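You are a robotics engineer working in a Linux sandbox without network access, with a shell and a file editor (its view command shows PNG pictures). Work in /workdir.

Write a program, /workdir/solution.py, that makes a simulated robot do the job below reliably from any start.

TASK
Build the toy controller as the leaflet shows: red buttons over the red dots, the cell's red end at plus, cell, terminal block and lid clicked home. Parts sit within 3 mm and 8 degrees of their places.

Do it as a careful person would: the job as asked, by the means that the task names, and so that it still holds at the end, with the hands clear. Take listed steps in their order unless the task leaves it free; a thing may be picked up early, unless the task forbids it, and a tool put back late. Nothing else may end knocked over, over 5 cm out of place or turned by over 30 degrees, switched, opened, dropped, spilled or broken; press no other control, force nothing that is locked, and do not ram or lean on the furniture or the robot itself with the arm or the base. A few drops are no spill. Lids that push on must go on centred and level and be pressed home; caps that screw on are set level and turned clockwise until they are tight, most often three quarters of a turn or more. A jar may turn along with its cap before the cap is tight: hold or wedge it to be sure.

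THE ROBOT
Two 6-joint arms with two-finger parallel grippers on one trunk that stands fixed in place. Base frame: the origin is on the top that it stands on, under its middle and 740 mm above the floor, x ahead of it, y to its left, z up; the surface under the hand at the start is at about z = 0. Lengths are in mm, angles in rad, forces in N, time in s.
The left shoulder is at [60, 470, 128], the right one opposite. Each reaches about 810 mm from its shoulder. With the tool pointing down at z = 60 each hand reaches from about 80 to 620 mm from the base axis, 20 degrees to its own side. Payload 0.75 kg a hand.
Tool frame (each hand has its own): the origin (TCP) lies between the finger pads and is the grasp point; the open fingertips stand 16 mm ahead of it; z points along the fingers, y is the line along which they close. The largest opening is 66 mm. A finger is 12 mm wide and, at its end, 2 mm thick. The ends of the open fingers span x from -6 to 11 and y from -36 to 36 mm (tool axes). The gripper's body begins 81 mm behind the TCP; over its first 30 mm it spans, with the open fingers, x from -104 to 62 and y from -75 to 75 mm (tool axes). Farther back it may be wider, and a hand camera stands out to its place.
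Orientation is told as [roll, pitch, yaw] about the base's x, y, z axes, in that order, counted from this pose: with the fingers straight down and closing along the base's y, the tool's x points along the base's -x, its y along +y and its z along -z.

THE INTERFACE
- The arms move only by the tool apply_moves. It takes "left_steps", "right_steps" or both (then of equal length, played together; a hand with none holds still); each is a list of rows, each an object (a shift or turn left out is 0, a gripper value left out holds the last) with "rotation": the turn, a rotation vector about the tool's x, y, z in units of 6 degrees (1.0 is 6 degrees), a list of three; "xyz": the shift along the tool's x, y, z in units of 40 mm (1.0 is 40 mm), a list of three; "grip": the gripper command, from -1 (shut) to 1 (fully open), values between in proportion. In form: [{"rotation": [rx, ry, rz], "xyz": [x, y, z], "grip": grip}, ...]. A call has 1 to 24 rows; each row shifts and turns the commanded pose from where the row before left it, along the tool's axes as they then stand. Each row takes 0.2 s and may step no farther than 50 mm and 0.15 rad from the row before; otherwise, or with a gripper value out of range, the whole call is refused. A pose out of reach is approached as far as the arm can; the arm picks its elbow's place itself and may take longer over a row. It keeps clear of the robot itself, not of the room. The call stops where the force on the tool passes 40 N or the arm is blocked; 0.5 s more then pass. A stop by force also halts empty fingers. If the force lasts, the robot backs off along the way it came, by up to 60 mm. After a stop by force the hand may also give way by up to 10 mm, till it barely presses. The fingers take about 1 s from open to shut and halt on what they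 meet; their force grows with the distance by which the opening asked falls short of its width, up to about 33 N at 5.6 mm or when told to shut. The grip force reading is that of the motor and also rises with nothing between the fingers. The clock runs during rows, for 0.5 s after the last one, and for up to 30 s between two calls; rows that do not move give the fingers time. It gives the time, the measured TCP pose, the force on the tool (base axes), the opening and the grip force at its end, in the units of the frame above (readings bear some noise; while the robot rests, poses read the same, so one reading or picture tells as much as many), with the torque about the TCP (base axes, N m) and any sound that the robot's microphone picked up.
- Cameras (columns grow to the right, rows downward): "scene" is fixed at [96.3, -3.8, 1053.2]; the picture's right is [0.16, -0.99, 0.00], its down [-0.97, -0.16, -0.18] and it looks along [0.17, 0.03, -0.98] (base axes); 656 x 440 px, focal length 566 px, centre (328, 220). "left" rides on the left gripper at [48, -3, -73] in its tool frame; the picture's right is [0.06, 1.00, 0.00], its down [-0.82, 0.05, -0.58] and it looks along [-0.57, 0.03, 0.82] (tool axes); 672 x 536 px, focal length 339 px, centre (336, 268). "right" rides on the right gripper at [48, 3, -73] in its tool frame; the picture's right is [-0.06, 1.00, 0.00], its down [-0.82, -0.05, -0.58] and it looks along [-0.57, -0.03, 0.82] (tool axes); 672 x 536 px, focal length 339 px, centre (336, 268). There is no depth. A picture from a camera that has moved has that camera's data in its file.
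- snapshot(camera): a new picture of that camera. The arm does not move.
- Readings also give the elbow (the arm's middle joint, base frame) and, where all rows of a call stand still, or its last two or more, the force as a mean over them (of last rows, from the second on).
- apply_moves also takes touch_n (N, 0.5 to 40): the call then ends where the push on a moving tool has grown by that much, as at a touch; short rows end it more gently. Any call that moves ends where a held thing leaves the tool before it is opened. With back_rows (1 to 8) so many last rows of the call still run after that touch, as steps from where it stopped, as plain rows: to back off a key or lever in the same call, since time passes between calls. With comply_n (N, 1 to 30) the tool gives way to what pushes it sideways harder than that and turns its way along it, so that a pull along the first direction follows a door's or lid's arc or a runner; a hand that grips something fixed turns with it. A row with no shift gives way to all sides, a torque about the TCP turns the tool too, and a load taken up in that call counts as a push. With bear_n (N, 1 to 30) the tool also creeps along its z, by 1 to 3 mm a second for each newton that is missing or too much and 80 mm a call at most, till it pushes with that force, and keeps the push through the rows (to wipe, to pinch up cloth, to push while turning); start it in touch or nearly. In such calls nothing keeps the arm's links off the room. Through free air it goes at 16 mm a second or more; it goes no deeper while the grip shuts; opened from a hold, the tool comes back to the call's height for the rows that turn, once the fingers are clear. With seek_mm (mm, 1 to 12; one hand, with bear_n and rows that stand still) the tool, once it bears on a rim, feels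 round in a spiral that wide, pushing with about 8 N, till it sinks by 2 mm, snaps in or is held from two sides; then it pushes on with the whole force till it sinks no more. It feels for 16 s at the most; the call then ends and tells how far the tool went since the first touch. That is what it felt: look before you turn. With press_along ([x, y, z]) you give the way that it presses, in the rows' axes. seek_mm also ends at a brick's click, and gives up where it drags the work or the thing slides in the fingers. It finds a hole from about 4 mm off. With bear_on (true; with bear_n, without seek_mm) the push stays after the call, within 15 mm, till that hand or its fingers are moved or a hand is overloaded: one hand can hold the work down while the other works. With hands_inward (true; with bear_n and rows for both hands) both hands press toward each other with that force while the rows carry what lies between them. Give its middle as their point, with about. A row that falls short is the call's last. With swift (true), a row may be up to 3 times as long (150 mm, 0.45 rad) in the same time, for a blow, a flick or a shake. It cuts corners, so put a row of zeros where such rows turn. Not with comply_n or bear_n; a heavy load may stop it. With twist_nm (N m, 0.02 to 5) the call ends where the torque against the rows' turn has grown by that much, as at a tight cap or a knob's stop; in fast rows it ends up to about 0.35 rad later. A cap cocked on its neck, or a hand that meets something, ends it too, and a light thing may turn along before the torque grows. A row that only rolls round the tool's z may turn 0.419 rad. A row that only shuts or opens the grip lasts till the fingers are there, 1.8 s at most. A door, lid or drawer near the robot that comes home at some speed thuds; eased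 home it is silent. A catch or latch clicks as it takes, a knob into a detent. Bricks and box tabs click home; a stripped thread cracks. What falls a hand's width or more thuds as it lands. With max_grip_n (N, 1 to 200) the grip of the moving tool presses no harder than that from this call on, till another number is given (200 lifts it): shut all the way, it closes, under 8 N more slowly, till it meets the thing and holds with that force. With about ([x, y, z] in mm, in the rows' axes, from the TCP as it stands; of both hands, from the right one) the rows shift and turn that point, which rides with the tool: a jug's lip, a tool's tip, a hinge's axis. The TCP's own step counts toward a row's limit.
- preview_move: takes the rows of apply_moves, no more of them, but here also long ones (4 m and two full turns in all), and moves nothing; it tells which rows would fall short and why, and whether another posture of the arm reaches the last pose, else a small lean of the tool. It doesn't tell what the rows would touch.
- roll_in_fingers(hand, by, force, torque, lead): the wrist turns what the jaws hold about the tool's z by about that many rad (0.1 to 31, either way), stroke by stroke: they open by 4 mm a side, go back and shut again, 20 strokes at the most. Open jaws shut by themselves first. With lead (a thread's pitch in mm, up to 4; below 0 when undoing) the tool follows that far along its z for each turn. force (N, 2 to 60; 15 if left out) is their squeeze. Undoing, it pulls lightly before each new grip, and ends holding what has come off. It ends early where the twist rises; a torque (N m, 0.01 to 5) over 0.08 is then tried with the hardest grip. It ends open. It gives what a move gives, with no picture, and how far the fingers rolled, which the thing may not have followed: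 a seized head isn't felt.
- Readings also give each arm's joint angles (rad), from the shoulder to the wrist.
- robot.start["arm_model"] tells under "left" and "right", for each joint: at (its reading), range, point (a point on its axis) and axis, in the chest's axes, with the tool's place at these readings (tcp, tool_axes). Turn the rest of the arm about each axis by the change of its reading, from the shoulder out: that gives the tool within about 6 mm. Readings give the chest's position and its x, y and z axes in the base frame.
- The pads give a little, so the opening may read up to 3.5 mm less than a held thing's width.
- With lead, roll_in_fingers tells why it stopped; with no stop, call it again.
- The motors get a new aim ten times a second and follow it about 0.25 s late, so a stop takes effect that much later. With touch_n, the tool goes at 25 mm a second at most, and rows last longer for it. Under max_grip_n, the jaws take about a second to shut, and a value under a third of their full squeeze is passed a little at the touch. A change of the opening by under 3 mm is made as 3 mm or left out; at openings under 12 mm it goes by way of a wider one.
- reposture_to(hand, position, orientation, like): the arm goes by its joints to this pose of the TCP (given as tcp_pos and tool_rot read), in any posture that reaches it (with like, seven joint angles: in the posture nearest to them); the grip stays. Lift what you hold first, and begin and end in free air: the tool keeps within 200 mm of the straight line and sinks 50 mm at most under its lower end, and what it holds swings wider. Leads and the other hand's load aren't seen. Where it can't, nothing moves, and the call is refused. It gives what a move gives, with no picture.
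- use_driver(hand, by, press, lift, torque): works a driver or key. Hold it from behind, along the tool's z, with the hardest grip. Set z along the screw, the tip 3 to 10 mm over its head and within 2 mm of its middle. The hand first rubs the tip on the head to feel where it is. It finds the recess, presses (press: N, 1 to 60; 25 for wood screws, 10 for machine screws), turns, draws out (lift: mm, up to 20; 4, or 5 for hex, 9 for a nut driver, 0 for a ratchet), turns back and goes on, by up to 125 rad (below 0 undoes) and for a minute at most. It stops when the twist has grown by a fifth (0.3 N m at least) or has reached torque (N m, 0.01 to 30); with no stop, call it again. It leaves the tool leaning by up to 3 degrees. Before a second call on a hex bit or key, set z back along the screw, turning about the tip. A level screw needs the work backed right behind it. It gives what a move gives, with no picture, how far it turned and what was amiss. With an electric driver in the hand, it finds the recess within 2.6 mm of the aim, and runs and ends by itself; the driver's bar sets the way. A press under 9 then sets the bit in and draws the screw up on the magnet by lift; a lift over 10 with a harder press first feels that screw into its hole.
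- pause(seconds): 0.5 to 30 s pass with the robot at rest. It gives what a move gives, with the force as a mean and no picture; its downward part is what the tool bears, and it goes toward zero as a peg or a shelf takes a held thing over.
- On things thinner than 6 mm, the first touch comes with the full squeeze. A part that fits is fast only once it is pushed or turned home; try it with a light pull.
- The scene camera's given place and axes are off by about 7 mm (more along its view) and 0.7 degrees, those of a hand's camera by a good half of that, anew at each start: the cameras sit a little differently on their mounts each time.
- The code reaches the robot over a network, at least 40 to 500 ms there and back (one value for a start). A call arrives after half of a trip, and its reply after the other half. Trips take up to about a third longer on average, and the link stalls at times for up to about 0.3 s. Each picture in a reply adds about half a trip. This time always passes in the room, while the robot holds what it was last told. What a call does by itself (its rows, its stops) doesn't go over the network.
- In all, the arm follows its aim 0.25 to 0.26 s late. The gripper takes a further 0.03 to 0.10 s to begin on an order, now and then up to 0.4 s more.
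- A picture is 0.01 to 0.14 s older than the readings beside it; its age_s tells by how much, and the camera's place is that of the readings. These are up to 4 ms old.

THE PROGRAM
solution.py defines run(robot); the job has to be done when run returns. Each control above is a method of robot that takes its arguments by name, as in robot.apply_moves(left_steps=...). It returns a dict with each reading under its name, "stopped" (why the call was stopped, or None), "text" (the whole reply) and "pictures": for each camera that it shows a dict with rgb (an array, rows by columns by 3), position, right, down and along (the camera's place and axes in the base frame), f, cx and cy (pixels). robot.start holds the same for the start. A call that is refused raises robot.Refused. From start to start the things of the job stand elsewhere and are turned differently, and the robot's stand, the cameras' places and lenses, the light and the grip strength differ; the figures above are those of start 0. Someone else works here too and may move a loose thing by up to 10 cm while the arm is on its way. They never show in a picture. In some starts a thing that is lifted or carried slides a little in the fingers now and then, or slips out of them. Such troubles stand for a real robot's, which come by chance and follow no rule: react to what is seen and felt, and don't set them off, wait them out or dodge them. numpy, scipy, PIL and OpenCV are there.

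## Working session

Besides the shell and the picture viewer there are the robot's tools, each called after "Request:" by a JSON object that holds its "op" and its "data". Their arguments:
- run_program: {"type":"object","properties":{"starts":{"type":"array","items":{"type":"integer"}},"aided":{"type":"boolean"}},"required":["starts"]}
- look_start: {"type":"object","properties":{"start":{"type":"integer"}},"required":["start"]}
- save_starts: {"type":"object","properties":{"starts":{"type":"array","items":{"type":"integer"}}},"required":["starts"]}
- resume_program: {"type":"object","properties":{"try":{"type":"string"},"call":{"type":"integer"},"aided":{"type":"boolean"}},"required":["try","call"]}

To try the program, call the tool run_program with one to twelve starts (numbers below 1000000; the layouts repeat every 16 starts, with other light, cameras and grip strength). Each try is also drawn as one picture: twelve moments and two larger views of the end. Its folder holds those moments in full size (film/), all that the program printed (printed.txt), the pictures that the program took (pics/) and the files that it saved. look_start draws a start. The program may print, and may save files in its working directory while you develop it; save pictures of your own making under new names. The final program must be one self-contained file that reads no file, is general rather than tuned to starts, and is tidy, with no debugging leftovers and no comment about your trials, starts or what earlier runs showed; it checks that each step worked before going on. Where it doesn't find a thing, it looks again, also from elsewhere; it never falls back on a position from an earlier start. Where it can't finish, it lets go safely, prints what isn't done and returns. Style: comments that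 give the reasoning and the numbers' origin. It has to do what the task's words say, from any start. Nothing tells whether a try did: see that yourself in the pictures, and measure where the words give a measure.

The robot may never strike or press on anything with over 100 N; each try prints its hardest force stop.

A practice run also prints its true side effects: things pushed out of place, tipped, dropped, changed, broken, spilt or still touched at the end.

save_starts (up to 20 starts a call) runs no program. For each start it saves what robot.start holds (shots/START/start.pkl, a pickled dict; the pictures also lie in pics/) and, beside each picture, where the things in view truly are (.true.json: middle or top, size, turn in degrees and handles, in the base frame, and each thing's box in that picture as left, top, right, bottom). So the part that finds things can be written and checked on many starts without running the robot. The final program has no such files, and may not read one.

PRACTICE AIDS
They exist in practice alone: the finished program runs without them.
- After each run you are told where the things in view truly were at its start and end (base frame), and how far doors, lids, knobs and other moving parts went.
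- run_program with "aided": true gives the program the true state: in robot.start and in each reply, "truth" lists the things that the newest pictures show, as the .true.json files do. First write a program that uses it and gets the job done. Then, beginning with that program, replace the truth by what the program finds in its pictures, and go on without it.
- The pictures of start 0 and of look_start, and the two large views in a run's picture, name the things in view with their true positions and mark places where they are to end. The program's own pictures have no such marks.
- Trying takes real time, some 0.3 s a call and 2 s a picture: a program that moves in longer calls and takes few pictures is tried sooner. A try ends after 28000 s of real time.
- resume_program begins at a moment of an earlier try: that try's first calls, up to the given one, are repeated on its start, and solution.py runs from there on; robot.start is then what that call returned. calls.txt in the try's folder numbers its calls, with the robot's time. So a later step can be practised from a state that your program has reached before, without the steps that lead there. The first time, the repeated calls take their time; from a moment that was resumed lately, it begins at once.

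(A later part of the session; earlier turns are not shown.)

```bash
cd /workdir && cat src/a_geometry.py src/b_shapes.py
```

```text
"""Builds the toy controller: cell, terminal block, eight switches, lid, eight key pads.

Everything is reckoned in the frame of the mat: origin on the table under the middle of the
controller's housing, X to the robot's right, Y away from it, Z up; mm and rad.
"""
import contextlib
import copy
import functools
import itertools

import cv2
import numpy as np
from scipy.spatial import ConvexHull
from scipy.spatial.transform import Rotation


# ----------------------------------------------------------------------------- poses

def rot(vector):
    return Rotation.from_rotvec(vector).as_matrix()


def rotvec(matrix):
    return Rotation.from_matrix(matrix).as_rotvec()


def rx(a):
    c, s = np.cos(a), np.sin(a)
    return np.array([[1, 0, 0], [0, c, -s], [0, s, c]])


def ry(a):
    c, s = np.cos(a), np.sin(a)
    return np.array([[c, 0, s], [0, 1, 0], [-s, 0, c]])


def rz(a):
    c, s = np.cos(a), np.sin(a)
    return np.array([[c, -s, 0], [s, c, 0], [0, 0, 1]])


def pose(place=(0, 0, 0), axes=np.eye(3)):
    result = np.eye(4)
    result[:3, :3], result[:3, 3] = axes, place
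    return result


def inverse(T):
    return pose(-T[:3, :3].T @ T[:3, 3], T[:3, :3].T)


def apply(T, points):
    return np.asarray(points) @ T[:3, :3].T + T[:3, 3]


def shifted(T, by):
    return pose(T[:3, 3] + by, T[:3, :3])


def nudged(T, step):
    """T moved by step[:3] and turned about its own origin by step[3:], in the outer axes."""
    return pose(T[:3, 3] + step[:3], rot(step[3:]) @ T[:3, :3])


def difference(a, b):
    """The step that nudges b onto a."""
    return np.r_[a[:3, 3] - b[:3, 3], rotvec(a[:3, :3] @ b[:3, :3].T)]


def norm(vector, axis=-1):
    return np.linalg.norm(vector, axis=axis)


def unit(vector):
    return vector / norm(vector)[..., None]


UP = np.array([0, 0, 1.0])
DEG = np.pi / 180


# ----------------------------------------------------------------------------- the arms' build

# Shoulders, link lengths and joint ranges are those of robot.start["arm_model"]. The left arm
# counts its three roll joints the other way round; here both are counted like the right one.
SHOULDER = {"left": np.array([60, 470, 128.0]), "right": np.array([60, -470, 128.0])}
JOINT_SIGN = {"left": np.array([-1, 1, 1, -1, 1, -1]), "right": np.ones(6)}
UPPER_ARM, FOREARM, HAND = np.array([59.55, 0, 300]), 300.0, 199.8
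# The elbow is straight at 0.2 rad and the wrist at 0; both are kept bent. The waist stops short of
# the camera post between the shoulders.
JOINT_LOW = np.array([-1.5, -1.75, 0.42, -3.0, 0.15, -3.0])
JOINT_HIGH = np.array([1.5, 1.17, 3.05, 3.0, 2.14, 3.0])
FINGERS_DOWN = np.diag([-1.0, 1, -1])


def chain(side, q):
    """The tool's pose in the robot's frame, with each joint's axis and a point on it."""
    shoulder, waist = SHOULDER[side], rz(q[0])
    upper = waist @ ry(q[1])
    elbow, fore = shoulder + upper @ UPPER_ARM, upper @ ry(q[2])
    wrist, rolled = elbow + FOREARM * fore[:, 2], fore @ rz(q[3])
    tool = rolled @ ry(q[4]) @ rz(q[5])
    axes = np.array([UP, waist[:, 1], waist[:, 1], fore[:, 2], rolled[:, 1], tool[:, 2]])
    return pose(wrist + HAND * tool[:, 2], tool), axes, np.array([shoulder] * 2 + [elbow] + [wrist] * 3)


def solve_joints(side, T):
    """Elbow-up joint angles for tool poses (..., 4, 4) in the robot's frame; NaN out of reach."""
    x, y, z = np.moveaxis(T[..., :3, 3] - HAND * T[..., :3, 2] - SHOULDER[side], -1, 0)
    waist, out = np.arctan2(y, x), np.hypot(x, y)
    upper, crank = norm(UPPER_ARM), np.arctan2(UPPER_ARM[0], UPPER_ARM[2])
    cosine = (out ** 2 + z ** 2 - upper ** 2 - FOREARM ** 2) / (2 * upper * FOREARM)
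    bend = np.arccos(np.where(abs(cosine) <= 1, cosine, np.nan))
    lift = np.arctan2(out, z) - np.arctan2(FOREARM * np.sin(bend), upper + FOREARM * np.cos(bend))
    cw, sw, ce, se = np.cos(waist), np.sin(waist), np.cos(lift + bend), np.sin(lift + bend)
    fore = np.stack([np.stack([cw * ce, sw * ce, -se], -1), np.stack([-sw, cw, 0 * cw], -1),
                     np.stack([cw * se, sw * se, ce], -1)], -2)
    M = fore @ T[..., :3, :3]
    return np.stack([waist, lift - crank, bend + crank, np.arctan2(M[..., 1, 2], M[..., 0, 2]),
                     np.arccos(np.clip(M[..., 2, 2], -1, 1)), np.arctan2(M[..., 2, 1], -M[..., 2, 0])], -1)


def joint_loads(side, q):
    """Rough torque of the arm's own weight on each joint (N m), for links of 0.8, 0.7 and 0.9 kg."""
    tool, axes, at = chain(side, q)
    loads = np.zeros(6)
    for middle, mass, n in (((at[1] + at[2]) / 2, 0.8, 2), ((at[2] + at[3]) / 2, 0.7, 3),
                            (at[3] + 90 * tool[:3, 2], 0.9, 6)):
        lever = (middle - at[:n]) / 1000
        loads[:n] += 9.81 * mass * (axes[:n, 1] * lever[:, 0] - axes[:n, 0] * lever[:, 1])
    return loads


# ----------------------------------------------------------------------------- shapes
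# A shape is a list of flat faces (corners, outward normal, material). All sizes below were
# measured by matching renderings to hand-camera pictures, with the mat's grid as the scale.

def span(half, middle=0):
    return middle - half, middle + half


def hull(material, points):
    points, faces = np.array(points, float), []
    for plane in np.unique(ConvexHull(points).equations.round(5) + 0.0, axis=0):
        corners = points[abs(points @ plane[:3] + plane[3]) < 5e-3]
        spokes = corners - corners.mean(0)
        order = np.argsort(np.arctan2(spokes @ np.cross(plane[:3], spokes[0]), spokes @ spokes[0]))
        faces.append((corners[order], plane[:3], material))
    return faces


def block(material, xs, ys, zs):
    return hull(material, list(itertools.product(xs, ys, zs)))


def ring(middle, radius, axis, n):
    t = np.arange(n) * 2 * np.pi / n
    return np.array(middle) + np.roll(np.c_[0 * t, radius * np.cos(t), radius * np.sin(t)], axis, 1)


def rod(material, middle, radius, axis, ends, n=20):
    return hull(material, np.vstack([ring(middle + np.eye(3)[axis] * end, radius, axis, n) for end in ends]))


def spot(material, middle, radius, axis, sign=1, n=10):
    """A round mark on a face whose normal is +-axis."""
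    return [(ring(middle, radius, axis, n)[::sign], sign * np.eye(3)[axis], material)]


def moved(faces, T):
    return [(apply(T, corners), T[:3, :3] @ normal, material) for corners, normal, material in faces]


def socket(half_x, half_y, wall, bottom, top, lead, drop):
    """Four wooden walls round an opening, whose mouth widens by `lead` over its last `drop` mm."""
    faces = []
    for k in range(4):
        along, inner = (half_x + wall, half_y) if k % 2 == 0 else (half_y + wall, half_x)
        section = [(inner, bottom), (inner + wall, bottom), (inner + wall, top), (inner + lead, top),
                   (inner, top - drop)]
        side = hull("wood", [(x, y, z) for x in span(along) for y, z in section])
        faces += moved(side, pose(axes=rz(k * np.pi / 2)))
    return faces


class Model:
    """A shape made ready for rendering. Faces of one material and direction share one shade."""

    def __init__(self, faces):
        most = max(len(face[0]) for face in faces)
        self.faces = faces
        self.corners = np.array([np.vstack([c] + [c[-1:]] * (most - len(c))) for c, _, _ in faces])
        self.points = np.unique(self.corners.reshape(-1, 3).round(2), axis=0)
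        self.normals = np.array([normal for _, normal, _ in faces])
        self.offsets = (self.normals * self.corners[:, 0]).sum(1)
        keys = [(material, *np.round(normal * 2.2).astype(int)) for _, normal, material in faces]
        shades = list(dict.fromkeys(keys))
        self.shade = np.array([shades.index(key) + 1 for key in keys])
        self.materials = [None] + [key[0] for key in shades]


MAT_TOP, FLOOR, POCKET_TOP, WALL_TOP = 11.0, 14.0, 20.0, 38.0
MAT_X, MAT_Y = span(340), (-80, 220)
GRID_PITCH = 20.0
# The eight arms of the two crosses, left cross first; each frame's x points away from its cross.
ARMS_OF_CROSSES = [pose([x, 0, 0], rz(k * np.pi / 2)) for x in (-58, 58) for k in range(4)]
DOTS = np.array([apply(arm, [30, 0, FLOOR]) for arm in ARMS_OF_CROSSES])
STANDS = [pose([165 + 45 * k, y, 0]) for y in (-15, 55) for k in range(4)]


def housing_faces():
    faces = moved(socket(11.25, 5.8, 2.15, FLOOR, 19, 1, 1.6), pose([0, 24, 0]))
    for arm, dot in zip(ARMS_OF_CROSSES, DOTS):
        faces += moved(socket(14.25, 5.25, 2.15, FLOOR, POCKET_TOP, 1, 1.6), arm @ pose([23, 0, 0]))
        faces += spot("red", dot + 0.3 * UP, 3.05, 2, n=16)
    for s, colour in ((-1, "black"), (1, "red")):
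        faces += block("wood", span(27.8), span(1, -24 + 8.4 * s), (FLOOR, 21))
        faces += block(colour, (28.4 * s, 37.7 * s), span(6.9, -24), (FLOOR, 24.8))
        contact = [(25.8, FLOOR), (28.4, FLOOR), (28.4, 24.8), (26.6, 24.8), (25.8, 23.6)]
        faces += hull("metal", [(s * x, y, z) for y in span(6.9, -24) for x, z in contact])
    for xs, ys in ((span(3.5, 33.2), span(1, -24)), (span(1, 33.2), span(3.5, -24)),
                   (span(3.3, -33.2), span(1.6, -21.6))):
        faces += block("white", xs, ys, (24, 25))
    return faces


def stand_faces():
    return socket(5.55, 2.6, 4, MAT_TOP, 20.5, 0.9, 1.6)


def mat_faces():
    """The mat with what is fixed to it: pad stands, the cell's rest, the stops round the housing."""
    faces = [(corners, normal, None if normal[2] > 0.5 else material)
             for corners, normal, material in block("wood", MAT_X, MAT_Y, (0, MAT_TOP))]
    for stand in STANDS:
        faces += moved(stand_faces(), stand)
    for s in (-1, 1):
        faces += block("wood", span(20, -255), span(1.6, 165 + 7.5 * s), (MAT_TOP, 14))
        for t in (-1, 1):
            faces += block("wood", (86 * s, 110.5 * s), (48.3 * t, 56.5 * t), (MAT_TOP, 20))
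            faces += block("wood", (102.3 * s, 110.5 * s), (34 * t, 56.5 * t), (MAT_TOP, 20))
    return faces


def wall_faces():
    """The housing's walls, which tint what lies behind them."""
    return socket(99, 45, 3, MAT_TOP, WALL_TOP, 0, 1)


# Each part's frame is in the middle of its body, z up and x along its length as it is fitted.
def switch_faces():
    faces = block("black", span(13.9), span(4.85), span(7.9))
    faces += block("red", span(2.45, 7), span(2.2), (7, 10.5))
    for x in (-5, 1.5, 8):
        faces += block("metal", span(1.7, x), span(5.15), (-7.5, -3.6))
    for s in (-1, 1):
        faces += spot("brass", (11, 4.9 * s, 5), 1.6, 1, s) + spot("brass", (-11, 4.9 * s, -5), 1.6, 1, s)
    return faces


def terminal_faces():
    """Screws on top; the wire holes face -y, toward the wires in the housing."""
    faces = block("green", span(10.9), span(5.4), span(7.4))
    for x in (-7.5, -2.5, 2.5, 7.5):
        faces += block("steel", span(1.55, x), (-5.6, -5), (-2.2, 2))
        faces += spot("steel", (x, 0, 7.5), 2.1, 2)
    return faces


def pad_faces():
    return block("wood", span(11), span(6.5), span(4)) + block("wood", span(5), span(2), (-16, -3))


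def cell_faces():
    faces = rod("blue", (0, 0, 0), 7.05, 0, (-24.7, 14.8)) + rod("red", (0, 0, 0), 7.05, 0, (14.8, 24.7))
    return faces + spot("metal", (-24.9, 0, 0), 5.6, 0, -1, 16)


def lid_faces():
    """The knob and the collars of the slots; the plate is see-through. z = 0 is the plate's top."""
    faces = rod("white", (0, 0, 0), 10.9, 2, (0, 14.5), 24)
    for arm in ARMS_OF_CROSSES:
        faces += moved(socket(2.33, 5.35, 2.15, 0, 2.2, 1.2, 1.6), arm @ pose([30, 0, 0]))
    return faces


def finger_section(z):
    """(least x, greatest x, thickness) of a finger at the tool's z: it widens behind its tip."""
    back = TIP - z
    return -1.5 - 0.18 * back, 8.5 + 0.26 * back, 2 + 0.3 * back


def finger_faces(opening, length):
    faces = []
    for s in (-1, 1):
        sections = [(z, *finger_section(z)) for z in (TIP, TIP - length)]
        faces += hull("black", [(x, s * (opening / 2 + t), z) for z, x0, x1, thick in sections
                                for x in (x0, x1) for t in (0, thick)])
    return faces


TIP, TIP_MIDDLE, WIDE_OPEN = 15.8, 3.5, 66.0
HOUSING, FIXTURES, WALLS = Model(housing_faces()), Model(housing_faces() + mat_faces()), Model(wall_faces())
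```

```bash
cd /workdir && cat src/c_render.py src/d_calibration.py
```

```text
# ----------------------------------------------------------------------------- pictures and rendering

FOCAL, CENTRE, SIZE = 339.0, np.array([336.0, 268.0]), (672, 536)     # the hand cameras' lens


MAT_COLOUR = np.array([70, 85, 100], np.float32)      # pictures are balanced to give the mat this colour


class View:
    """A hand picture in balanced colours, with the camera's pose and the pixels that can be trusted."""

    def __init__(self, camera, rgb, usable):
        self.camera, self.rgb, self.usable = camera, rgb, usable

    def likeness(self):
        """For each material, how much each pixel looks like it (-1 to 1), by its log colour ratios."""
        light = np.log(blur(self.rgb, 0.7) + 6)
        level, a, b = light[..., 1], light[..., 0] - light[..., 1], light[..., 2] - light[..., 1]

        def all_of(*terms):
            return np.clip(np.min(terms, 0), -1, 1)

        # The mat lies at (a, b) = (-0.17, 0.15), the table at (0.05, -0.05), black plastic between.
        sheen = all_of((0.065 - np.hypot(a + 0.045, b - 0.055)) / 0.025, (4.75 - level) / 0.15)
        green = all_of((-0.38 - a) / 0.12, (-0.08 - b) / 0.1)
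        bright = np.clip((level - 4.7) / 0.4, 0, 1)
        red = all_of((a - 0.4) / 0.2, (b + 0.3) / 0.1)
        halo = all_of(np.zeros_like(a), grow(red > 0, 3) - 1.0, -red)       # round a button, red bleeds into black
        return {"red": red, "blue": all_of((b - 0.33) / 0.1),
                "green": green, "steel": -green,
                "wood": all_of((0.07 * bright - 0.11 - b) / 0.04, (b + 0.45) / 0.05, (0.13 - abs(a - 0.01)) / 0.04),
                "black": np.max([sheen, halo, all_of((3.7 - level) / 0.35, (0.3 - abs(a)) / 0.1)], 0),
                "white": all_of((level - 4.95) / 0.1, (0.1 - abs(a)) / 0.03, (0.1 - abs(b - 0.04)) / 0.03),
                "cloth": all_of((-0.42 - b) / 0.1, (a + 0.2) / 0.1)}

    def fixtures(self):
        """Shades and 1/depth of the mat and all that is fixed to it."""
        shades, nearness = render(FIXTURES, inverse(self.camera))
        return shades, np.maximum(nearness, render(WALLS, inverse(self.camera))[1])

    def shows(self, points):
        """Which of these points lie in the trusted part of the picture, not behind something fixed."""
        pixels, depths = project(self.camera, points), apply(inverse(self.camera), points)[..., 2]
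        u, v = np.moveaxis(np.clip(pixels, 0, np.array(SIZE) - 1).astype(int), -1, 0)
        inside = ((pixels > 2) & (pixels < np.array(SIZE) - 2)).all(-1)
        return inside & self.usable[v, u] & (self.fixtures[1][v, u] * (depths - 3) < 1)

    def without(self, *things):
        """The same view, not trusted where these (model, pose) pairs stand in it."""
        usable = self.usable
        for model, where in things:
            usable = usable & ~grow(silhouette(model, where, self.camera), 2)
        view = copy.copy(self)
        view.usable = usable
        return view


def blur(image, sigma):
    return cv2.GaussianBlur(image, (0, 0), sigma, borderType=cv2.BORDER_REPLICATE) if sigma else image


def grow(mask, by):
    return cv2.dilate(mask.astype(np.uint8), np.ones((2 * by + 1,) * 2, np.uint8)) > 0


def rays(pixels):
    return np.c_[(np.asarray(pixels) - CENTRE) / FOCAL, np.ones(len(pixels))]


def project(camera, points):
    local = apply(inverse(camera), points)
    return local[..., :2] / np.maximum(local[..., 2:], 1e-3) * FOCAL + CENTRE


def on_plane(camera, pixels, height):
    """Where these pixels' rays meet a level plane (very far off for rays that don't go down)."""
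    directions = rays(pixels) @ camera[:3, :3].T
    return camera[:3, 3] + directions * ((height - camera[2, 3]) / np.minimum(directions[:, 2:], -1e-3))


def render(model, M, window=(0, 0, *SIZE), scale=1.0):
    """Shade number and 1/depth over a window of the picture, for the model at M in the camera's frame."""
    x0, y0, x1, y1 = window
    X, Y = ((((np.arange(round((b - a) * scale)) + 0.5) / scale + a - c) / FOCAL).astype(np.float32)
            for a, b, c in ((x0, x1, CENTRE[0]), (y0, y1, CENTRE[1])))
    shades, nearness = np.zeros((len(Y), len(X)), np.uint8), np.zeros((len(Y), len(X)), np.float32)
    corners, normals = apply(M, model.corners), model.normals @ M[:3, :3].T
    offsets = model.offsets + normals @ M[:3, 3]
    front = np.nonzero((offsets < -1e-3) & (corners[..., 2].min(1) > 3))[0]
    corners, planes = corners[front], (normals[front] / offsets[front, None]).astype(np.float32)
    flat = corners[..., :2] / corners[..., 2:]
    columns = np.searchsorted(X, [flat[..., 0].min(1), flat[..., 0].max(1)])
    rows = np.searchsorted(Y, [flat[..., 1].min(1), flat[..., 1].max(1)])
    # Each edge bounds its face from the left or from the right; `cuts` is where, row by row.
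    edges = np.cross(np.roll(corners, -1, 1), corners)
    slope = np.where(abs(edges[..., :1]) < 1e-6, 1e-6, edges[..., :1])
    cuts = -(edges[..., 1:2] * Y + edges[..., 2:] + 1e-3) / slope
    lefts, rights = np.where(slope > 0, cuts, -9).max(1), np.where(slope < 0, cuts, 9).min(1)
    for i in np.nonzero((columns[1] > columns[0]) & (rows[1] > rows[0]))[0]:
        u, v = slice(*columns[:, i]), slice(*rows[:, i])
        near = planes[i, 0] * X[u] + (planes[i, 1] * Y[v, None] + planes[i, 2])
        seen = (X[u] >= lefts[i, v, None]) & (X[u] <= rights[i, v, None]) & (near > nearness[v, u])
        np.copyto(nearness[v, u], near, where=seen)
        shades[v, u][seen] = model.shade[front[i]]
    return shades, nearness


def silhouette(model, where, camera):
    return render(model, inverse(camera) @ where)[0] > 0


def window_round(camera, points, margin):
    local = apply(inverse(camera), points)
    pixels = project(camera, points)[local[:, 2] > 3]
    if not len(pixels):
        return None
    low, high = np.maximum(pixels.min(0) - margin, 0), np.minimum(pixels.max(0) + margin, SIZE)
    return (*low.astype(int), *high.astype(int)) if (high - low).min() > margin + 2 else None


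def crop(image, window):
    return image[window[1]:window[3], window[0]:window[2]]


def imitate(model, where, view, soften):
    """Paints the model as the view's camera would see it, to be compared with the real picture.

    Nothing is assumed about the light: each shade gets the colour that suits the picture best, and
    the background is carried in from round the outline. Both pictures are blurred by `soften`.
    """
    window = window_round(view.camera, apply(where, model.points), 8 + 3 * soften)
    if window is None:
        return None
    shades, nearness = render(model, inverse(view.camera) @ where, window, 3)
    nearness = nearness[1::3, 1::3]
    hidden = (nearness > 0) & (crop(view.fixtures[1], window) * (1 - 3 * nearness) > nearness)
    real, usable = crop(view.rgb, window), crop(view.usable, window) & ~hidden
    present = np.nonzero(np.bincount(shades.ravel())[1:])[0] + 1
    if not len(present):
        return None
    sigma = np.hypot(0.7, soften)       # 0.7 px is the cameras' own blur
    cover = [cv2.resize((shades == k).view(np.uint8) * np.uint8(255), real.shape[1::-1],
                        interpolation=cv2.INTER_AREA).astype(np.float32) / 255 for k in present]
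    outside = ((blur(sum(cover), 0.6 * sigma + 0.4) < 0.03) & usable).astype(np.float32)
    cover = np.stack([blur(c, sigma) for c in cover], -1)
    solid = cover.sum(-1)
    used = (solid > 0.02) & (blur(usable.astype(np.float32), sigma) > 0.97)
    if used.sum() < 30:
        return None
    known = np.dstack([real * outside[..., None], outside])
    known = blur(known, 2.5) + 0.02 * cv2.blur(known, (25, 25))
    background = known[..., :3] / (known[..., 3:] + 1e-9)
    behind = (1 - solid)[..., None] * background
    real = blur(real, soften)
    A, wanted, weight = cover[used], (real - behind)[used], np.ones(used.sum(), np.float32)
    for _ in range(2):
        weighted = A * weight[:, None]
        colours = np.linalg.solve(weighted.T @ A + 0.3 * np.eye(len(present)),
                                  weighted.T @ wanted + 0.3 * wanted.sum(0) / A.sum()).astype(np.float32)
        misfit = ((wanted - A @ colours) ** 2).sum(1)
        weight = 1 / (1 + misfit / (4 * np.median(misfit) + 1))
    # The facets that stand for a round side have no edges in the real picture.
    materials = np.array(model.materials)[present]
    smooth = np.max([cover[..., materials == material].sum(-1) for material in ("blue", "red", "white")], 0) > 0.97
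    return dict(real=real, painted=cover @ colours + behind, background=background, used=used, window=window,
                nearness=nearness, smooth=smooth)


def pull_of_view(model, where, view, soften):
    """Normal equations for the nudge of the model that makes its painting more like the picture."""
    shown = imitate(model, where, view, soften)
    if shown is None:
        return np.zeros((6, 6)), np.zeros(6)
    reach = 2 * int(2 * np.hypot(1, soften)) + 1
    nearness = cv2.dilate(shown["nearness"], np.ones((reach, reach), np.uint8))
    gx, gy = (cv2.Sobel(shown["painted"], -1, a, 1 - a, ksize=1) / 2 for a in (1, 0))
    contrast = (gx * gx + gy * gy).sum(-1)
    edge = shown["used"] & ~shown["smooth"] & (nearness > 0) & (contrast > 0.5)
    if edge.sum() < 10:
        return np.zeros((6, 6)), np.zeros(6)
    ray = rays(np.argwhere(edge)[:, ::-1] + 0.5 + shown["window"][:2])
    near, axes = nearness[edge][:, None], view.camera[:3, :3]
    lever = apply(view.camera, ray / near) - where[:3, 3]
    J = 0
    for k, gradient in enumerate((gx, gy)):
        flow = (axes[:, k] - ray[:, k:k + 1] * axes[:, 2]) * FOCAL * near
        J = J - gradient[edge][..., None] * np.c_[flow, np.cross(lever, flow)][:, None]
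    error = (shown["real"] - shown["painted"])[edge]
    misfit = (error ** 2).sum(1)
    # Glare, shadows and stray things count little; neighbouring pixels are not independent.
    weight = 1 / (np.median(misfit) + 0.05 * contrast[edge] + 2 + misfit / 3) / (6 + 6 * soften ** 2)
    J = J.reshape(-1, 6)
    weighted = J.T * np.repeat(weight, 3)
    return weighted @ J, weighted @ error.ravel()


def fit(model, where, views, doubt, softens=(2, 2, 1, 1, 0, 0), axes=np.eye(3)):
    """Refines a model's pose on the views. `doubt` is how far it may shift and turn along these axes."""
    expected, both = where, np.kron(np.eye(2), axes)
    prior = both / np.array(doubt, float) ** 2 @ both.T
    for soften in softens:
        H, g = prior.copy(), prior @ difference(expected, where)
        for view in views:
            more_H, more_g = pull_of_view(model, where, view, soften)
            H, g = H + more_H, g + more_g
        # The colours adapt to a misplaced model and so damp each step; 1.25 makes up for it.
        where = nudged(where, 1.25 * np.linalg.solve(H, g))
    return where


# ----------------------------------------------------------------------------- the mat's grid

def line_points(rgb, where):
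    """Sub-pixel points on thin bright lines, with the lines' normals."""
    light = blur(np.log(rgb.sum(2) + 18), 1.3)
    gx, gy = cv2.Sobel(light, -1, 1, 0, ksize=1) / 2, cv2.Sobel(light, -1, 0, 1, ksize=1) / 2
    xx, yy = cv2.Sobel(light, -1, 2, 0, ksize=1), cv2.Sobel(light, -1, 0, 2, ksize=1)
    xy = cv2.Sobel(gx, -1, 0, 1, ksize=1) / 2
    strength = np.maximum(np.hypot((xx - yy) / 2, xy) - (xx + yy) / 2, 0)
    angle = np.arctan2(blur(-2 * xy * strength, 3), blur((yy - xx) * strength, 3)) / 2
    nx, ny = np.cos(angle), np.sin(angle)
    curve = xx * nx * nx + 2 * xy * nx * ny + yy * ny * ny
    peak = -(gx * nx + gy * ny) / np.minimum(curve, -1e-6)
    found = (curve < -0.007) & (abs(peak) < 0.55) & where
    _, labels, stats, _ = cv2.connectedComponentsWithStats(found.view(np.uint8))
    found &= stats[labels, cv2.CC_STAT_AREA] >= 12
    normals = np.c_[nx[found], ny[found]]
    return np.argwhere(found)[:, ::-1] + 0.5 + peak[found][:, None] * normals, normals


def settle_on_grid(camera, ray, family, widths):
    """Moves the camera till the rays meet the nearest grid lines. Gives pose, misses (px), information."""
    across, n = np.eye(3)[family], np.arange(len(ray))
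    for width in widths:
        direction = ray @ camera[:3, :3].T
        depth = (MAT_TOP - camera[2, 3]) / direction[:, 2]
        lever = direction * depth[:, None]
        miss = (lever[n, family] + camera[family, 3] + GRID_PITCH / 2) % GRID_PITCH - GRID_PITCH / 2
        slope = across - np.outer(direction[n, family] / direction[:, 2], UP)
        to_pixels = FOCAL / depth / norm((slope @ camera[:3, :3])[:, :2])
        J, miss = np.c_[slope, np.cross(lever, slope)] * to_pixels[:, None], miss * to_pixels
        weighted = J.T / (1 + (miss / width) ** 2) ** 2
        H = weighted @ J + np.diag([0.1] * 3 + [1e3] * 3)
        camera = nudged(camera, -np.linalg.solve(H, weighted @ miss))
    return camera, miss, H


def grid_guesses(camera, ray, planes):
    """Camera poses that suit the grid, for a reading that may be several degrees off."""
    for lean in itertools.product(np.arange(-3, 4) * 0.03, repeat=2):
        axes = rot([*lean, 0]) @ camera[:3, :3]
        normal = planes @ axes.T
        axes = rz(-np.angle(np.exp(4j * np.arctan2(normal[:, 1], normal[:, 0])).sum()) / 4) @ axes
        normal, direction = planes @ axes.T, ray @ axes.T
        family = (abs(normal[:, 1]) > abs(normal[:, 0])).astype(int)
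        # At the right height the lines of each family fall in step with the grid's pitch.
        heights = (camera[2, 3] - MAT_TOP) * np.exp(np.linspace(-0.15, 0.15, 31))
        turns = np.outer(heights, direction[np.arange(len(ray)), family] / -direction[:, 2]) / GRID_PITCH
        sums = np.array([np.exp(2j * np.pi * turns[:, family == k]).sum(1) for k in (0, 1)])
        best = np.argmax(abs(sums).sum(0))
        place = -np.angle(sums[:, best]) / (2 * np.pi) * GRID_PITCH
        place += np.round((camera[:2, 3] - place) / GRID_PITCH) * GRID_PITCH
        yield abs(sums[:, best]).sum(), pose([*place, heights[best] + MAT_TOP], axes)


def camera_from_grid(rgb, on_mat, camera, rough):
    """The camera's true pose (but for whole squares) and its covariance, or None."""
    pixels, normals = line_points(rgb, on_mat)
    near = norm(on_plane(camera, pixels, MAT_TOP) - camera[:3, 3]) < 2.5 * (camera[2, 3] - MAT_TOP)
    ray, normals = rays(pixels[near]), normals[near]
    if len(ray) < 200:
        return None
    planes = np.cross(ray, np.c_[-normals[:, 1], normals[:, 0], np.zeros(len(ray))])
    guesses = [camera]
    if rough:
        few = slice(None, None, len(ray) // 300 + 1)
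        guesses = [g for _, g in sorted(grid_guesses(camera, ray[few], planes[few]), key=lambda g: -g[0])[:4]]
    results = []
    for guess in guesses:
        normal = planes @ guess[:3, :3].T
        family = (abs(normal[:, 1]) > abs(normal[:, 0])).astype(int)
        results.append(settle_on_grid(guess, ray, family, (8, 5, 3, 2, 1, 0.7, 0.5, 0.5)))
    camera, miss, H = max(results, key=lambda result: (abs(result[1]) < 0.8).sum())
    if (abs(miss) < 0.8).mean() < 0.8:
        return None
    # Points along one line share their errors, so each counts as good to 1.5 px only.
    return camera, np.linalg.inv(H) * 1.5 ** 2


def bare_mat(rgb, usable, camera, slack):
    """Pixels that show the blue mat: the bluest wide stretch where the mat should be."""
    coarse = np.argwhere(np.ones((SIZE[1] // 4, SIZE[0] // 4)))[:, ::-1] * 4 + 2
    x, y, _ = on_plane(camera, coarse, MAT_TOP).T
    inside = (abs(x) < MAT_X[1] + slack) & (y > MAT_Y[0] - slack) & (y < MAT_Y[1] + slack)
    inside = np.kron(inside.reshape(SIZE[1] // 4, -1), np.ones((4, 4), bool)) & usable
    light = np.log(blur(rgb, 2) + 4)
    blue, green = light[..., 2] - light[..., 0], light[..., 2] - light[..., 1]
    if inside.sum() < 3000:
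        return np.zeros_like(usable)
    bluest = inside & (blue + green > np.percentile((blue + green)[inside], 80))
    return inside & (abs(blue - np.median(blue[bluest])) < 0.14) & (abs(green - np.median(green[bluest])) < 0.08)


# ----------------------------------------------------------------------------- calibration

# The hand cameras' nominal places on the tools, as the start's readings give them.
NOMINAL_EYE = {"left": pose([47.78, -2.59, -73.84], Rotation.from_matrix(
                   [[0.0607, -0.8166, -0.574], [0.9982, 0.0498, 0.0346], [0.0003, -0.5751, 0.8181]]).as_matrix()),
               "right": pose([47.68, 2.74, -73.41], Rotation.from_matrix(
                   [[-0.0589, -0.8167, -0.574], [0.9983, -0.0483, -0.0337], [-0.0002, -0.575, 0.8181]]).as_matrix())}
# The robot faces the mat from about 290 mm; the pictures settle where it really stands.
NOMINAL_BASE = pose([-40, -290, 0], rz(np.pi / 2))


def cross_matrix(v):
    return np.cross(np.eye(3), v)


def fingertip_shift(rgb, eye):
    """How far the open fingertips lie from where the camera at `eye` expects them (tool axes)."""
    light = np.log(blur(rgb.sum(2), 1) + 12)
    ends = []
    for s in (-1, 1):
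        def corner(back, side, thick):
            section = finger_section(TIP - back)
            return section[side], s * (WIDE_OPEN / 2 + thick * section[2]), TIP - back
        # The three edges that form each fingertip's outline.
        ends += [(corner(0, 0, 0), corner(0, 1, 0)), (corner(0, 0, 0), corner(20, 0, 0)),
                 (corner(0, 1, 1), corner(20, 1, 1))]
    ends = np.repeat(np.array(ends), 8, 0)
    points = ends[:, 0] + np.tile(np.linspace(0.15, 0.85, 8), 6)[:, None] * (ends[:, 1] - ends[:, 0])
    across = (project(eye, ends[:, 1]) - project(eye, ends[:, 0]))[:, ::-1] * [1, -1]
    core = project(eye, points * [0, 1.05, 0] + [TIP_MIDDLE, 0, TIP - 10])
    outward = across * (np.sign(((project(eye, points) - core) * across).sum(1)) / norm(across))[:, None]

    def sample(pixels):
        return cv2.remap(light, (pixels - 0.5).astype(np.float32), None, cv2.INTER_LINEAR)

    best = np.zeros(3)
    for step, n in ((0.8, 15), (0.2, 6), (0.05, 5)):
        shifts = best + step * np.array(list(itertools.product(range(-n, n + 1), repeat=3)))
        pixels, gap = project(eye, points + shifts[:, None]), outward * max(1, 2 * step)
        best = shifts[np.argmax(np.tanh((sample(pixels + gap) - sample(pixels - gap)) / 0.6).sum(1))]
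    return best


class Calibration:
    """Where a tool and its camera truly are for given joint readings, learnt from all its pictures.

    The unknowns are the joints' zeros, their give per N m, the base's pose and the camera's mount.
    """
    SPREAD = np.r_[0.006, 0.01, 0.01, 0.05, 0.05, 0.05, [0.001] * 3, [0.005] * 3,
                   60, 30, 4, 0.01, 0.01, 0.06, 0.4, 0.4, 0.6, [0.007] * 3]
    READING_NOISE = 0.0007

    def __init__(self, side):
        self.side, self.sightings = side, []
        self.mount = NOMINAL_EYE[side]
        self.set(np.zeros(24))
        self.covariance = np.diag(self.SPREAD ** 2)

    def set(self, errors):
        self.errors = errors
        self.base = nudged(NOMINAL_BASE, errors[12:18])
        self.eye = nudged(np.eye(4), errors[18:]) @ self.mount

    def joint_errors(self, q):
        return self.errors[:6] + self.errors[6:12] * joint_loads(self.side, q)

    def tool(self, q):
        return self.base @ chain(self.side, q + self.joint_errors(q))[0]

    def rough_joints(self, tools):
        """Readings for many tool poses at once, leaving out the slight give of the joints."""
        return solve_joints(self.side, inverse(self.base) @ tools) - self.errors[:6]

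    def joints(self, tool):
        q = self.rough_joints(tool)
        return q - self.errors[6:12] * joint_loads(self.side, q)

    def linearised(self, q):
        """The camera's pose, and the nudge that each unknown gives it."""
        loads = joint_loads(self.side, q)
        tool, axes, at = chain(self.side, q + self.errors[:6] + self.errors[6:12] * loads)
        tool, axes, at = self.base @ tool, axes @ self.base[:3, :3].T, apply(self.base, at)
        camera = tool @ self.eye
        by_joints = np.vstack([np.cross(axes, camera[:3, 3] - at).T, axes.T])
        by_base, by_mount = np.eye(6), np.eye(6)
        by_base[:3, 3:] = -cross_matrix(camera[:3, 3] - self.base[:3, 3])
        by_mount[:3, 3:] = -cross_matrix(self.eye[:3, 3])
        return camera, np.hstack([by_joints, by_joints * loads, by_base, np.kron(np.eye(2), tool[:3, :3]) @ by_mount])

    def predict(self, q):
        """The camera's pose and how uncertain its place is (mm)."""
        camera, J = self.linearised(q)
        return camera, np.sqrt(np.trace(J[:3] @ self.covariance @ J[:3].T))

    def weighed(self, q, camera, covariance):
        """The pose between a sighted one and the predicted one. A small patch of grid leaves much open."""
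        expected, J = self.linearised(q)
        spread = self.READING_NOISE ** 2 * J[:, :6] @ J[:, :6].T + np.diag([0.3] * 3 + [0.0015] * 3) ** 2
        return nudged(expected, spread @ np.linalg.solve(spread + covariance, difference(camera, expected)))

    def learn(self, q, camera, covariance):
        self.sightings.append((q, camera, covariance + np.diag([0.1] * 3 + [0.0004] * 3) ** 2))
        early = len(self.sightings) < 8
        for _ in range(4 if early else 1):
            H = np.diag(self.SPREAD ** -2)
            g = -H @ self.errors
            for q, camera, covariance in self.sightings:
                expected, J = self.linearised(q)
                weight = np.linalg.inv(covariance + self.READING_NOISE ** 2 * J[:, :6] @ J[:, :6].T)
                miss = difference(camera, expected)
                if not early:       # a stray sighting must not spoil the rest
                    weight = weight / (1 + miss @ weight @ miss / 60)
                H, g = H + J.T @ weight @ J, g + J.T @ weight @ miss
            self.covariance = np.linalg.inv(H)
            self.set(self.errors + self.covariance @ g)


def squares_off(rgb, camera):
    """By how many whole squares the camera is misplaced, going by the housing's red dots."""
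    red = (rgb[..., 0] > 1.55 * rgb[..., 1]) & (rgb[..., 0] > 1.4 * rgb[..., 2]) & (rgb[..., 0] > 50)
    _, _, stats, middles = cv2.connectedComponentsWithStats(red.view(np.uint8))
    middles = middles[1:][stats[1:, cv2.CC_STAT_AREA] >= 8]
    if len(middles) < 4:
        return None
    gaps = (DOTS[:, None] - on_plane(camera, middles + 0.5, FLOOR)).reshape(-1, 3)
    squares = np.round(gaps / GRID_PITCH) * GRID_PITCH + 0.0
    shifts, votes = np.unique(squares[norm(gaps - squares) < 2], axis=0, return_counts=True)
    return shifts[np.argmax(votes)] if len(votes) and votes.max() >= 4 else None
```

```bash
cd /workdir && cat src/e_scene.py
```

```text
# ----------------------------------------------------------------------------- the kinds of part

def edge_points(faces, spacing):
    points = []
    for corners, _, _ in faces:
        for a, b in zip(corners, np.roll(corners, 1, 0)):
            points += list(np.linspace(a, b, int(norm(b - a) / spacing) + 2))
    points = np.array(points)
    return points[np.unique((points / spacing * 2).round(), axis=0, return_index=True)[1]]


QUARTER = np.pi / 2
ON_ANY_FACE = [np.eye(3), rx(QUARTER), rx(-QUARTER), ry(QUARTER), ry(-QUARTER), rx(np.pi)]


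class Kind:
    """A kind of part: its shape, the weight of each colour in finding it, the ways it may lie."""

    def __init__(self, name, faces, colours, rests, unseen=()):
        self.name, self.model, self.colours, self.rests = name, Model(faces), colours, rests
        self.colour = next(iter(colours))
        self.solid = faces + list(unseen)
        self.edges = edge_points(self.solid, 5)
        self.radius = norm(self.model.points).max()
        self.weights = np.array([[weight * (material == colour) for colour, weight in colours.items()]
                                 for material in self.model.materials], np.float32)
        self.resting = np.array([rz(yaw) @ rest for rest in rests for yaw in np.arange(24) * 15 * DEG])


SWITCH = Kind("switch", switch_faces(), {"black": 1, "red": 3}, ON_ANY_FACE[:5] + [rx(np.pi) @ ry(-8 * DEG)])
TERMINAL = Kind("terminal block", terminal_faces(), {"green": 1, "steel": 1.5}, ON_ANY_FACE)
# A pad may also rest on an edge of its cap and the end of its stem.
PAD = Kind("key pad", pad_faces(), {"wood": 1},
           [np.eye(3), rx(QUARTER), ry(QUARTER), rx(np.pi), rx(69 * DEG), ry(63 * DEG)])
LID_HEIGHT = 8.5        # plate and lip
CELL = Kind("cell", cell_faces(), {"blue": 1, "red": 1}, [np.eye(3)])
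LID = Kind("lid", lid_faces(), {"wood": 1, "white": 0.5}, [np.eye(3)], block(None, span(102), span(48), (-LID_HEIGHT, 0)))
COLLARS = DOTS * [1, 1, 0] + 2 * UP
STAND = Model(stand_faces())
PAD_IN_STAND = pose([0, 0, MAT_TOP + 16])
FULL_STAND = Model(stand_faces() + moved(pad_faces(), PAD_IN_STAND))
# For a part that leans on something: every direction of its z, about 22 degrees apart, and every turn.
TUMBLED = np.array([rz(2.4 * k) @ ry(np.arccos(1 - (k + 0.5) / 40)) @ rz(turn)
                    for k in range(80) for turn in np.arange(16) * 22.5 * DEG])


class Part:
    def __init__(self, kind, where, views=(), merit=1.0):
        self.kind, self.where, self.views, self.merit = kind, where, list(views), merit
        self.place = None       # the place where it is fitted, once it is
        self.on_its_way = False
        self.failures = []      # (arm, tool pose) of each attempt on it that failed
        self.inspections = 0
        self.clicked, self.presses = False, 0

    def best_views(self, *more):
        """Up to three of its views: the nearest, then those that add most by their direction."""
        views = self.views + list(more)
        lines = np.array([view.camera[:3, 3] for view in views]).reshape(-1, 3) - self.where[:3, 3]
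        novelty, chosen = np.ones(len(views)), []
        for _ in range(min(3, len(views))):
            k = np.argmax(novelty / norm(lines))
            chosen.append(views[k])
            novelty = np.minimum(novelty, norm(unit(lines) - unit(lines[k])))
        return chosen

    def wanted_sight(self):
        """A direction in which the part should yet be seen before its pose is trusted, or None."""
        if self.kind is LID or self.inspections >= 3:
            return None
        lines = np.array([view.camera[:3, 3] for view in self.views]).reshape(-1, 3) - self.where[:3, 3]
        if self.kind is TERMINAL:       # only its screws and its holes tell which way round it lies
            for axis in (self.where[:3, 2], -self.where[:3, 1]):
                if not (abs(lines @ axis) / norm(lines) ** 2 > 0.5 / 210).any():
                    return -unit(axis * np.sign(axis[2] + 0.3) * (-1) ** self.inspections * [1, 1, 0] + UP)
        if len(lines) < 2 or self.merit < 0.7:
            sights = np.array([rz(k + 0.4 * self.inspections) @ [0.57, 0, -0.82] for k in range(6)])
            return sights[np.argmin((-unit(lines) @ sights.T).max(0, initial=-1))]
        return None

    def grudge(self, arms):
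        """cost[arm, grasp] for being like a grasp that has failed on this part."""
        tools = self.where @ GRASPS[self.kind].tools
        cost = np.full((len(arms), len(tools)), 0.5 * len(self.failures))
        for arm, tool in self.failures:
            cost[arms.index(arm)] += 0.6 * (norm(tools[:, :3, :3] - tool[:3, :3], (1, 2)) < 0.4)
        return cost


# ----------------------------------------------------------------------------- heights

MAP_LOW, MAP_SIZE = np.array([-660, -380]), np.array([1320, 840])      # 1 mm a cell


def stamp(heights, faces, where=np.eye(4)):
    for corners, normal, _ in moved(faces, where):
        if normal[2] > 0.05:
            cells = np.round((corners[:, :2] - MAP_LOW) * 16).astype(np.int32)
            low, high = np.maximum(cells.min(0) // 16 - 1, 0), cells.max(0) // 16 + 3
            patch = heights[low[1]:high[1], low[0]:high[0]]
            if patch.size:
                face = cv2.fillConvexPoly(np.zeros_like(patch), cells - 16 * low, float(corners[:, 2].max()), shift=4)
                np.maximum(patch, face, out=patch)
    return heights


def height_at(heights, points):
    x, y = (np.clip((points[..., k] + (0.5 - MAP_LOW[k])).astype(np.int32), 0, MAP_SIZE[k] - 1) for k in (0, 1))
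    return heights[y, x]


def widen(heights, by):
    return cv2.dilate(heights, cv2.getStructuringElement(cv2.MORPH_ELLIPSE, (2 * by + 1,) * 2))


COARSE_MAP = np.dstack([*np.meshgrid(*(np.arange(1, n, 3) + low for low, n in zip(MAP_LOW, MAP_SIZE))),
                        np.zeros(MAP_SIZE[::-1] // 3)])
LEAFLET_X = np.array([-90, 395])
GROUND = stamp(np.zeros(MAP_SIZE[::-1], np.float32),
               FIXTURES.faces + WALLS.faces + block(None, span(102), span(48), (MAT_TOP, FLOOR)))


# ----------------------------------------------------------------------------- finding parts

PITCH = 1.1     # mm a pixel of the templates


def template(kind, where, camera, window, scale):
    """Weights that reward the part's colours within its outline and its main colour's absence round it."""
    shades = render(kind.model, inverse(camera) @ where, window, scale)[0]
    weights = kind.weights[shades]
    weights[grow(shades, 2) & (shades == 0), 0] = -0.4
    return weights


def patch_round(kind, view, point, radius):
    """The view's evidence for this kind round a point, with the window and scale that it is cut at."""
    scale = apply(inverse(view.camera), point)[2] / FOCAL / PITCH
    half = int(1.25 * radius / PITCH) + 3
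    middle = project(view.camera, point)
    to_picture = np.c_[np.eye(2) / scale, middle - (half - 0.5) / scale - 0.5]
    patch = cv2.warpAffine(view.evidence[kind], to_picture, (2 * half, 2 * half),
                           flags=cv2.INTER_LINEAR | cv2.WARP_INVERSE_MAP)
    return patch.reshape(2 * half, 2 * half, -1), (*(middle - half / scale), *(middle + half / scale)), scale


def agreement(kind, where, view):
    """The evidence that the view gives for this pose, and the most that it could give."""
    patch, window, scale = patch_round(kind, view, where[:3, 3], kind.radius)
    weights = template(kind, where, view.camera, window, scale)
    return (weights * patch).sum(), abs(weights * patch).sum() + 1


def merit_of(kind, where, view):
    return np.divide(*agreement(kind, where, view))


def misfit(model, where, view, painting="painted"):
    """How unlike the picture the model's painting is (or the bare background, painted in its stead)."""
    shown = imitate(model, where, view, 0.5)
    if shown is None:
        return 2.0
    return np.log(((shown["real"] - shown[painting]) ** 2).sum(-1)[shown["used"]] / 200 + 1).mean()


def guesses(kind, seed, views, rotations, ground, most):
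    """The best poses near the seed, of all in which the part, so turned, touches the ground."""
    shifts = np.array(list(itertools.product(np.arange(-12, 13) * 1.3, np.arange(-12, 13) * 1.3, [0])))
    places = np.empty((len(rotations), len(shifts), 3), np.float32)
    for k, axes in enumerate(rotations):
        outline = (kind.edges @ axes.T).astype(np.float32)
        places[k] = seed + shifts
        places[k, :, 2] = (height_at(ground, places[k, :, None] + outline) - outline[:, 2]).max(1)
    scores = np.zeros(places.shape[:2])
    for view in views:
        _, window, scale = patch_round(kind, view, seed, kind.radius)
        templates = np.array([template(kind, pose(seed, axes), view.camera, window, scale) for axes in rotations])
        patch = patch_round(kind, view, seed, kind.radius + 20)[0]
        slid = np.lib.stride_tricks.sliding_window_view(patch, templates.shape[1:])[:, :, 0]
        maps = np.tensordot(templates, slid, ((1, 2, 3), (2, 3, 4)))
        cells = (project(view.camera, places) - project(view.camera, seed)) * scale + len(slid) // 2
        u, v = np.moveaxis(np.clip(cells.round().astype(int), 0, len(slid) - 1), -1, 0)
        scores += maps[np.arange(len(rotations))[:, None], v, u]
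    found = []
    for k in np.argsort(-scores.max(1))[:12 * most]:
        if all(norm(rotvec(rotations[k] @ other[:3, :3].T)) > 0.5 for other in found):
            found.append(pose(places[k, scores[k].argmax()], rotations[k]))
    return found[:most]


def examine(kind, seed, views, ground):
    """The part that explains these views best round the seed."""
    def judged(where, handicap):
        evidence, most = np.sum([agreement(kind, where, view) for view in views], 0)
        unlike = np.mean([misfit(kind.model, where, view) for view in views])
        return evidence * np.exp(-0.5 * unlike) * handicap, Part(kind, where, views, evidence / most)

    softens = (2, 2, 1.5, 1, 1, 0)
    results = [judged(fit(kind.model, guess, views, [3, 3, 0.05, 0.002, 0.002, 0.2], softens), 1)
               for guess in guesses(kind, seed, views, kind.resting, ground, 4)]
    best = max(results, key=lambda result: result[0])[1]
    uneven = np.ptp(height_at(ground, apply(best.where, 1.4 * kind.edges))) > 2
    if best.merit < (0.9 if uneven else 0.65) and len(views) > 1:
        results += [judged(fit(kind.model, guess, views, [3, 3, 3, 0.2, 0.2, 0.2], (2,) + softens), 0.94)
                    for guess in guesses(kind, best.where[:3, 3], views[:2], TUMBLED[::1 + 15 * (kind is CELL)], ground, 6)]
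    return max(results, key=lambda result: result[0])[1]


def blobs(mask, camera, height):
    """Middles and areas (mm2) of a mask's patches, taken to lie at this height."""
    _, _, stats, middles = cv2.connectedComponentsWithStats(mask.astype(np.uint8))
    points = on_plane(camera, middles[1:] + 0.5, height)
    return points, stats[1:, cv2.CC_STAT_AREA] * (apply(inverse(camera), points)[:, 2] / FOCAL) ** 2


class Scene:
    """What is known of the table: the parts, and how high things stand on it."""

    def __init__(self):
        self.parts = []
        self.missed = []        # (kind, spot) where a part was last known before it went missing
        self.base = NOMINAL_BASE
        self.cloth_votes, self.leaflet_feet = np.zeros((2, *COARSE_MAP.shape[:2])), []

    def note_surroundings(self, view):
        """Off the mat stand a leaflet (white) and cloths (orange, yellow); both are to be kept clear of."""
        seen = view.shows(COARSE_MAP) & (norm(COARSE_MAP - view.camera[:3, 3]) < 420)
        u, v = project(view.camera, COARSE_MAP[seen]).astype(int).T
        self.cloth_votes[:, seen] += [view.likeness["cloth"][v, u] > 0, view.likeness["cloth"][v, u] <= 0]
        white = np.zeros(seen.shape, np.uint8)
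        white[seen] = (view.likeness["white"][v, u] > 0) & (COARSE_MAP[seen, 1] > MAT_Y[1] + 8)
        first = white.argmax(0)
        # A column's first white cell is the leaflet's foot only if the bare table before it is seen.
        columns = np.nonzero(white.any(0) & seen[first - 3, np.arange(len(first))])[0]
        self.leaflet_feet += [y for x, y, _ in COARSE_MAP[first[columns], columns] if y < 300 and x < LEAFLET_X[1]]

    def far_edge(self, x):
        """Where the open table ends. Till the leaflet is seen, it may stand right behind the mat."""
        if not LEAFLET_X[0] < x < LEAFLET_X[1]:
            return MAT_Y[1] + 90
        return np.percentile(self.leaflet_feet, 25) - 7 if len(self.leaflet_feet) > 30 else MAT_Y[1] + 15

    def surroundings(self):
        cloth = cv2.morphologyEx((self.cloth_votes[0] > 3 * self.cloth_votes[1]).view(np.uint8), cv2.MORPH_CLOSE, np.ones((7, 7)))
        cloth = cv2.resize(cloth, MAP_SIZE.tolist(), interpolation=cv2.INTER_NEAREST)
        heights = np.clip(1.5 * (cv2.distanceTransform(cloth, cv2.DIST_L2, 3) - 3), 0, 60)
        # The leaflet is an A3 sheet that leans back by 30 degrees.
        sheet = np.clip(1.75 * (np.arange(MAP_SIZE[1]) + MAP_LOW[1] - self.far_edge(0)), 0, 270)
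        behind = slice(*(LEAFLET_X - MAP_LOW[0]))
        heights[:, behind] = np.maximum(heights[:, behind], sheet[:, None])
        # The camera's post and the arms' feet, with the berth that the robot itself gives them.
        for middle, radius, height in [(np.zeros(3), 50, 400)] + [(shoulder, *size) for shoulder in SHOULDER.values()
                                                                  for size in ((112, 95), (70, 140))]:
            cv2.circle(heights, (apply(self.base, middle)[:2] - MAP_LOW).astype(int).tolist(), radius, height, -1)
        return heights

    def heights(self, but=None):
        heights = np.maximum(GROUND, self.surroundings())
        for part in self.parts:
            if part is not but:
                stamp(heights, part.kind.solid, part.where)
        return heights

    def loose(self, kind):
        return [part for part in self.parts if part.kind is kind and part.place is None]

    def ground(self):
        heights = GROUND.copy()
        for part in self.parts:
            if part.place is not None or part.kind is LID:
                stamp(heights, part.kind.solid, part.where)
        return heights

    def weigh(self, view):
        """Gives the view its evidence for each kind; what is fixed or fitted speaks for no loose part."""
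        materials = np.array(FIXTURES.materials)
        explained = {colour: (materials == colour)[view.fixtures[0]] for colour in view.likeness}
        view.evidence = {}
        for kind in (LID, CELL, TERMINAL, SWITCH, PAD):
            view.evidence[kind] = np.dstack([
                np.minimum(view.likeness[colour], ~grow(explained[colour], 2)) * view.usable for colour in kind.colours])
            if kind is LID:
                for part in self.parts:
                    if part.place is not None or part.kind is LID:
                        for colour in part.kind.colours:
                            explained[colour] |= silhouette(part.kind.model, part.where, view.camera)

    def find_lid(self, view, focus):
        """The lid is see-through; it is found by the pattern of its eight collars."""
        for lid in self.loose(LID):
            seen = view.shows(apply(lid.where, COLLARS)).sum() * (norm((lid.where - view.camera)[:3, 3]) < 330)
            if seen < 5 and lid is not focus:
                return
            self.parts.remove(lid)
            where = fit(LID.model, lid.where, [view], [3, 3, 1, 0.01, 0.01, 0.05], (3, 2, 2, 1, 1, 0))
            if merit_of(LID, where, view) > 0.5:
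                self.parts.append(Part(LID, where, [view]))
                self.parts[-1].failures = lid.failures
                return
            self.missed.append((LID, lid.where[:3, 3]))
        points, areas = blobs(view.likeness["wood"] * view.usable > 0, view.camera, MAT_TOP + LID_HEIGHT + 1)
        points = points[(areas > 40) & (areas < 230) & (points[:, 1] < 290) & (norm(points - view.camera[:3, 3]) < 380)]
        best = 4.3, None
        for yaw in np.arange(-60, 60) * 1.5 * DEG:
            middles = (points[:, None] - COLLARS @ rz(yaw).T).reshape(-1, 3)
            votes = np.exp(-(norm(middles[:, None] - middles) / 4) ** 4).sum(1)
            if len(votes) and votes.max() > best[0]:
                best = votes.max(), pose([*middles[votes.argmax(), :2], MAT_TOP + LID_HEIGHT], rz(yaw))
        if best[1] is not None:
            where = fit(LID.model, best[1], [view], [3, 3, 0.3, 0.003, 0.003, 0.05])
            if merit_of(LID, where, view) > 0.5:
                self.parts.append(Part(LID, where, [view]))

    def update(self, view, focus=None):
        """Checks the known parts against a new view and looks for others; `focus` is examined afresh."""
        self.weigh(view)
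        if not any(part.kind is LID and part.place is not None for part in self.parts):
            self.find_lid(view, focus)
            self.weigh(view)
        self.note_surroundings(view)
        ground = self.ground()
        for kind in (CELL, TERMINAL, SWITCH, PAD):
            self.update_kind(kind, view, ground, focus)
        del view.likeness       # views are kept, and this is most of their bulk

    def update_kind(self, kind, view, ground, focus):
        def plain(where):
            return norm(where[:3, 3] - view.camera[:3, 3]) < 330 and view.shows(apply(where, kind.edges)).mean() > 0.85

        def in_reach(point):
            return plain(pose(point + 10 * UP)) or any(norm((old.where[:3, 3] - point)[:2]) < 15 for old in earlier)

        def add(part):
            for old in self.loose(kind) + earlier:
                if norm((old.where - part.where)[:2, 3]) < 9:
                    part.failures, part.on_its_way, part.inspections = old.failures, old.on_its_way, old.inspections
                    if old in self.parts:
                        self.parts.remove(old)
            self.parts.append(part)

        earlier = []
        for part in self.loose(kind):
            if plain(part.where) or part is focus and view.shows(apply(part.where, kind.edges)).mean() > 0.5:
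                if merit_of(kind, part.where, view) < 0.7 or part is focus:
                    self.parts.remove(part)
                    earlier.append(part)
                else:
                    part.views = part.best_views(view)
        if kind is PAD:
            for stand in STANDS:
                if plain(stand @ PAD_IN_STAND) and misfit(FULL_STAND, stand, view) < 0.7 * misfit(STAND, stand, view):
                    add(Part(PAD, stand @ PAD_IN_STAND, [view]))
        left = (view.evidence[kind][..., :1 + (kind is not TERMINAL)] > 0).any(-1)
        for part in self.loose(kind):
            left &= ~grow(silhouette(kind.model, part.where, view.camera), 4)
        tried = []
        while True:
            points, areas = blobs(cv2.morphologyEx(left.view(np.uint8), cv2.MORPH_OPEN, np.ones((4, 4))), view.camera, 17)
            seeds = [point for point, area in zip(points, areas) if 70 < area < 2000 and abs(point[0]) < 425
                     and -190 < point[1] < self.far_edge(point[0]) and in_reach(point) and all(norm(point - t) > 3 for t in tried)]
            if not seeds:
                break
            tried.append(seeds[0])
            nearby = [old for old in earlier if norm((old.where[:3, 3] - seeds[0])[:2]) < 22]
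            for views in [[view] + old.best_views() for old in nearby if old.views][:1] + [[view]]:
                part = examine(kind, seeds[0], views, ground)
                stands_out = misfit(kind.model, part.where, view, "background") - misfit(kind.model, part.where, view)
                if part.merit > 0.5 and stands_out > 0.3:
                    add(part)
                    left &= ~grow(silhouette(kind.model, part.where, view.camera), 4)
                    break
        self.missed += [(kind, old.where[:3, 3]) for old in earlier
                        if all(norm((old.where - part.where)[:2, 3]) > 22 for part in self.loose(kind))]
```

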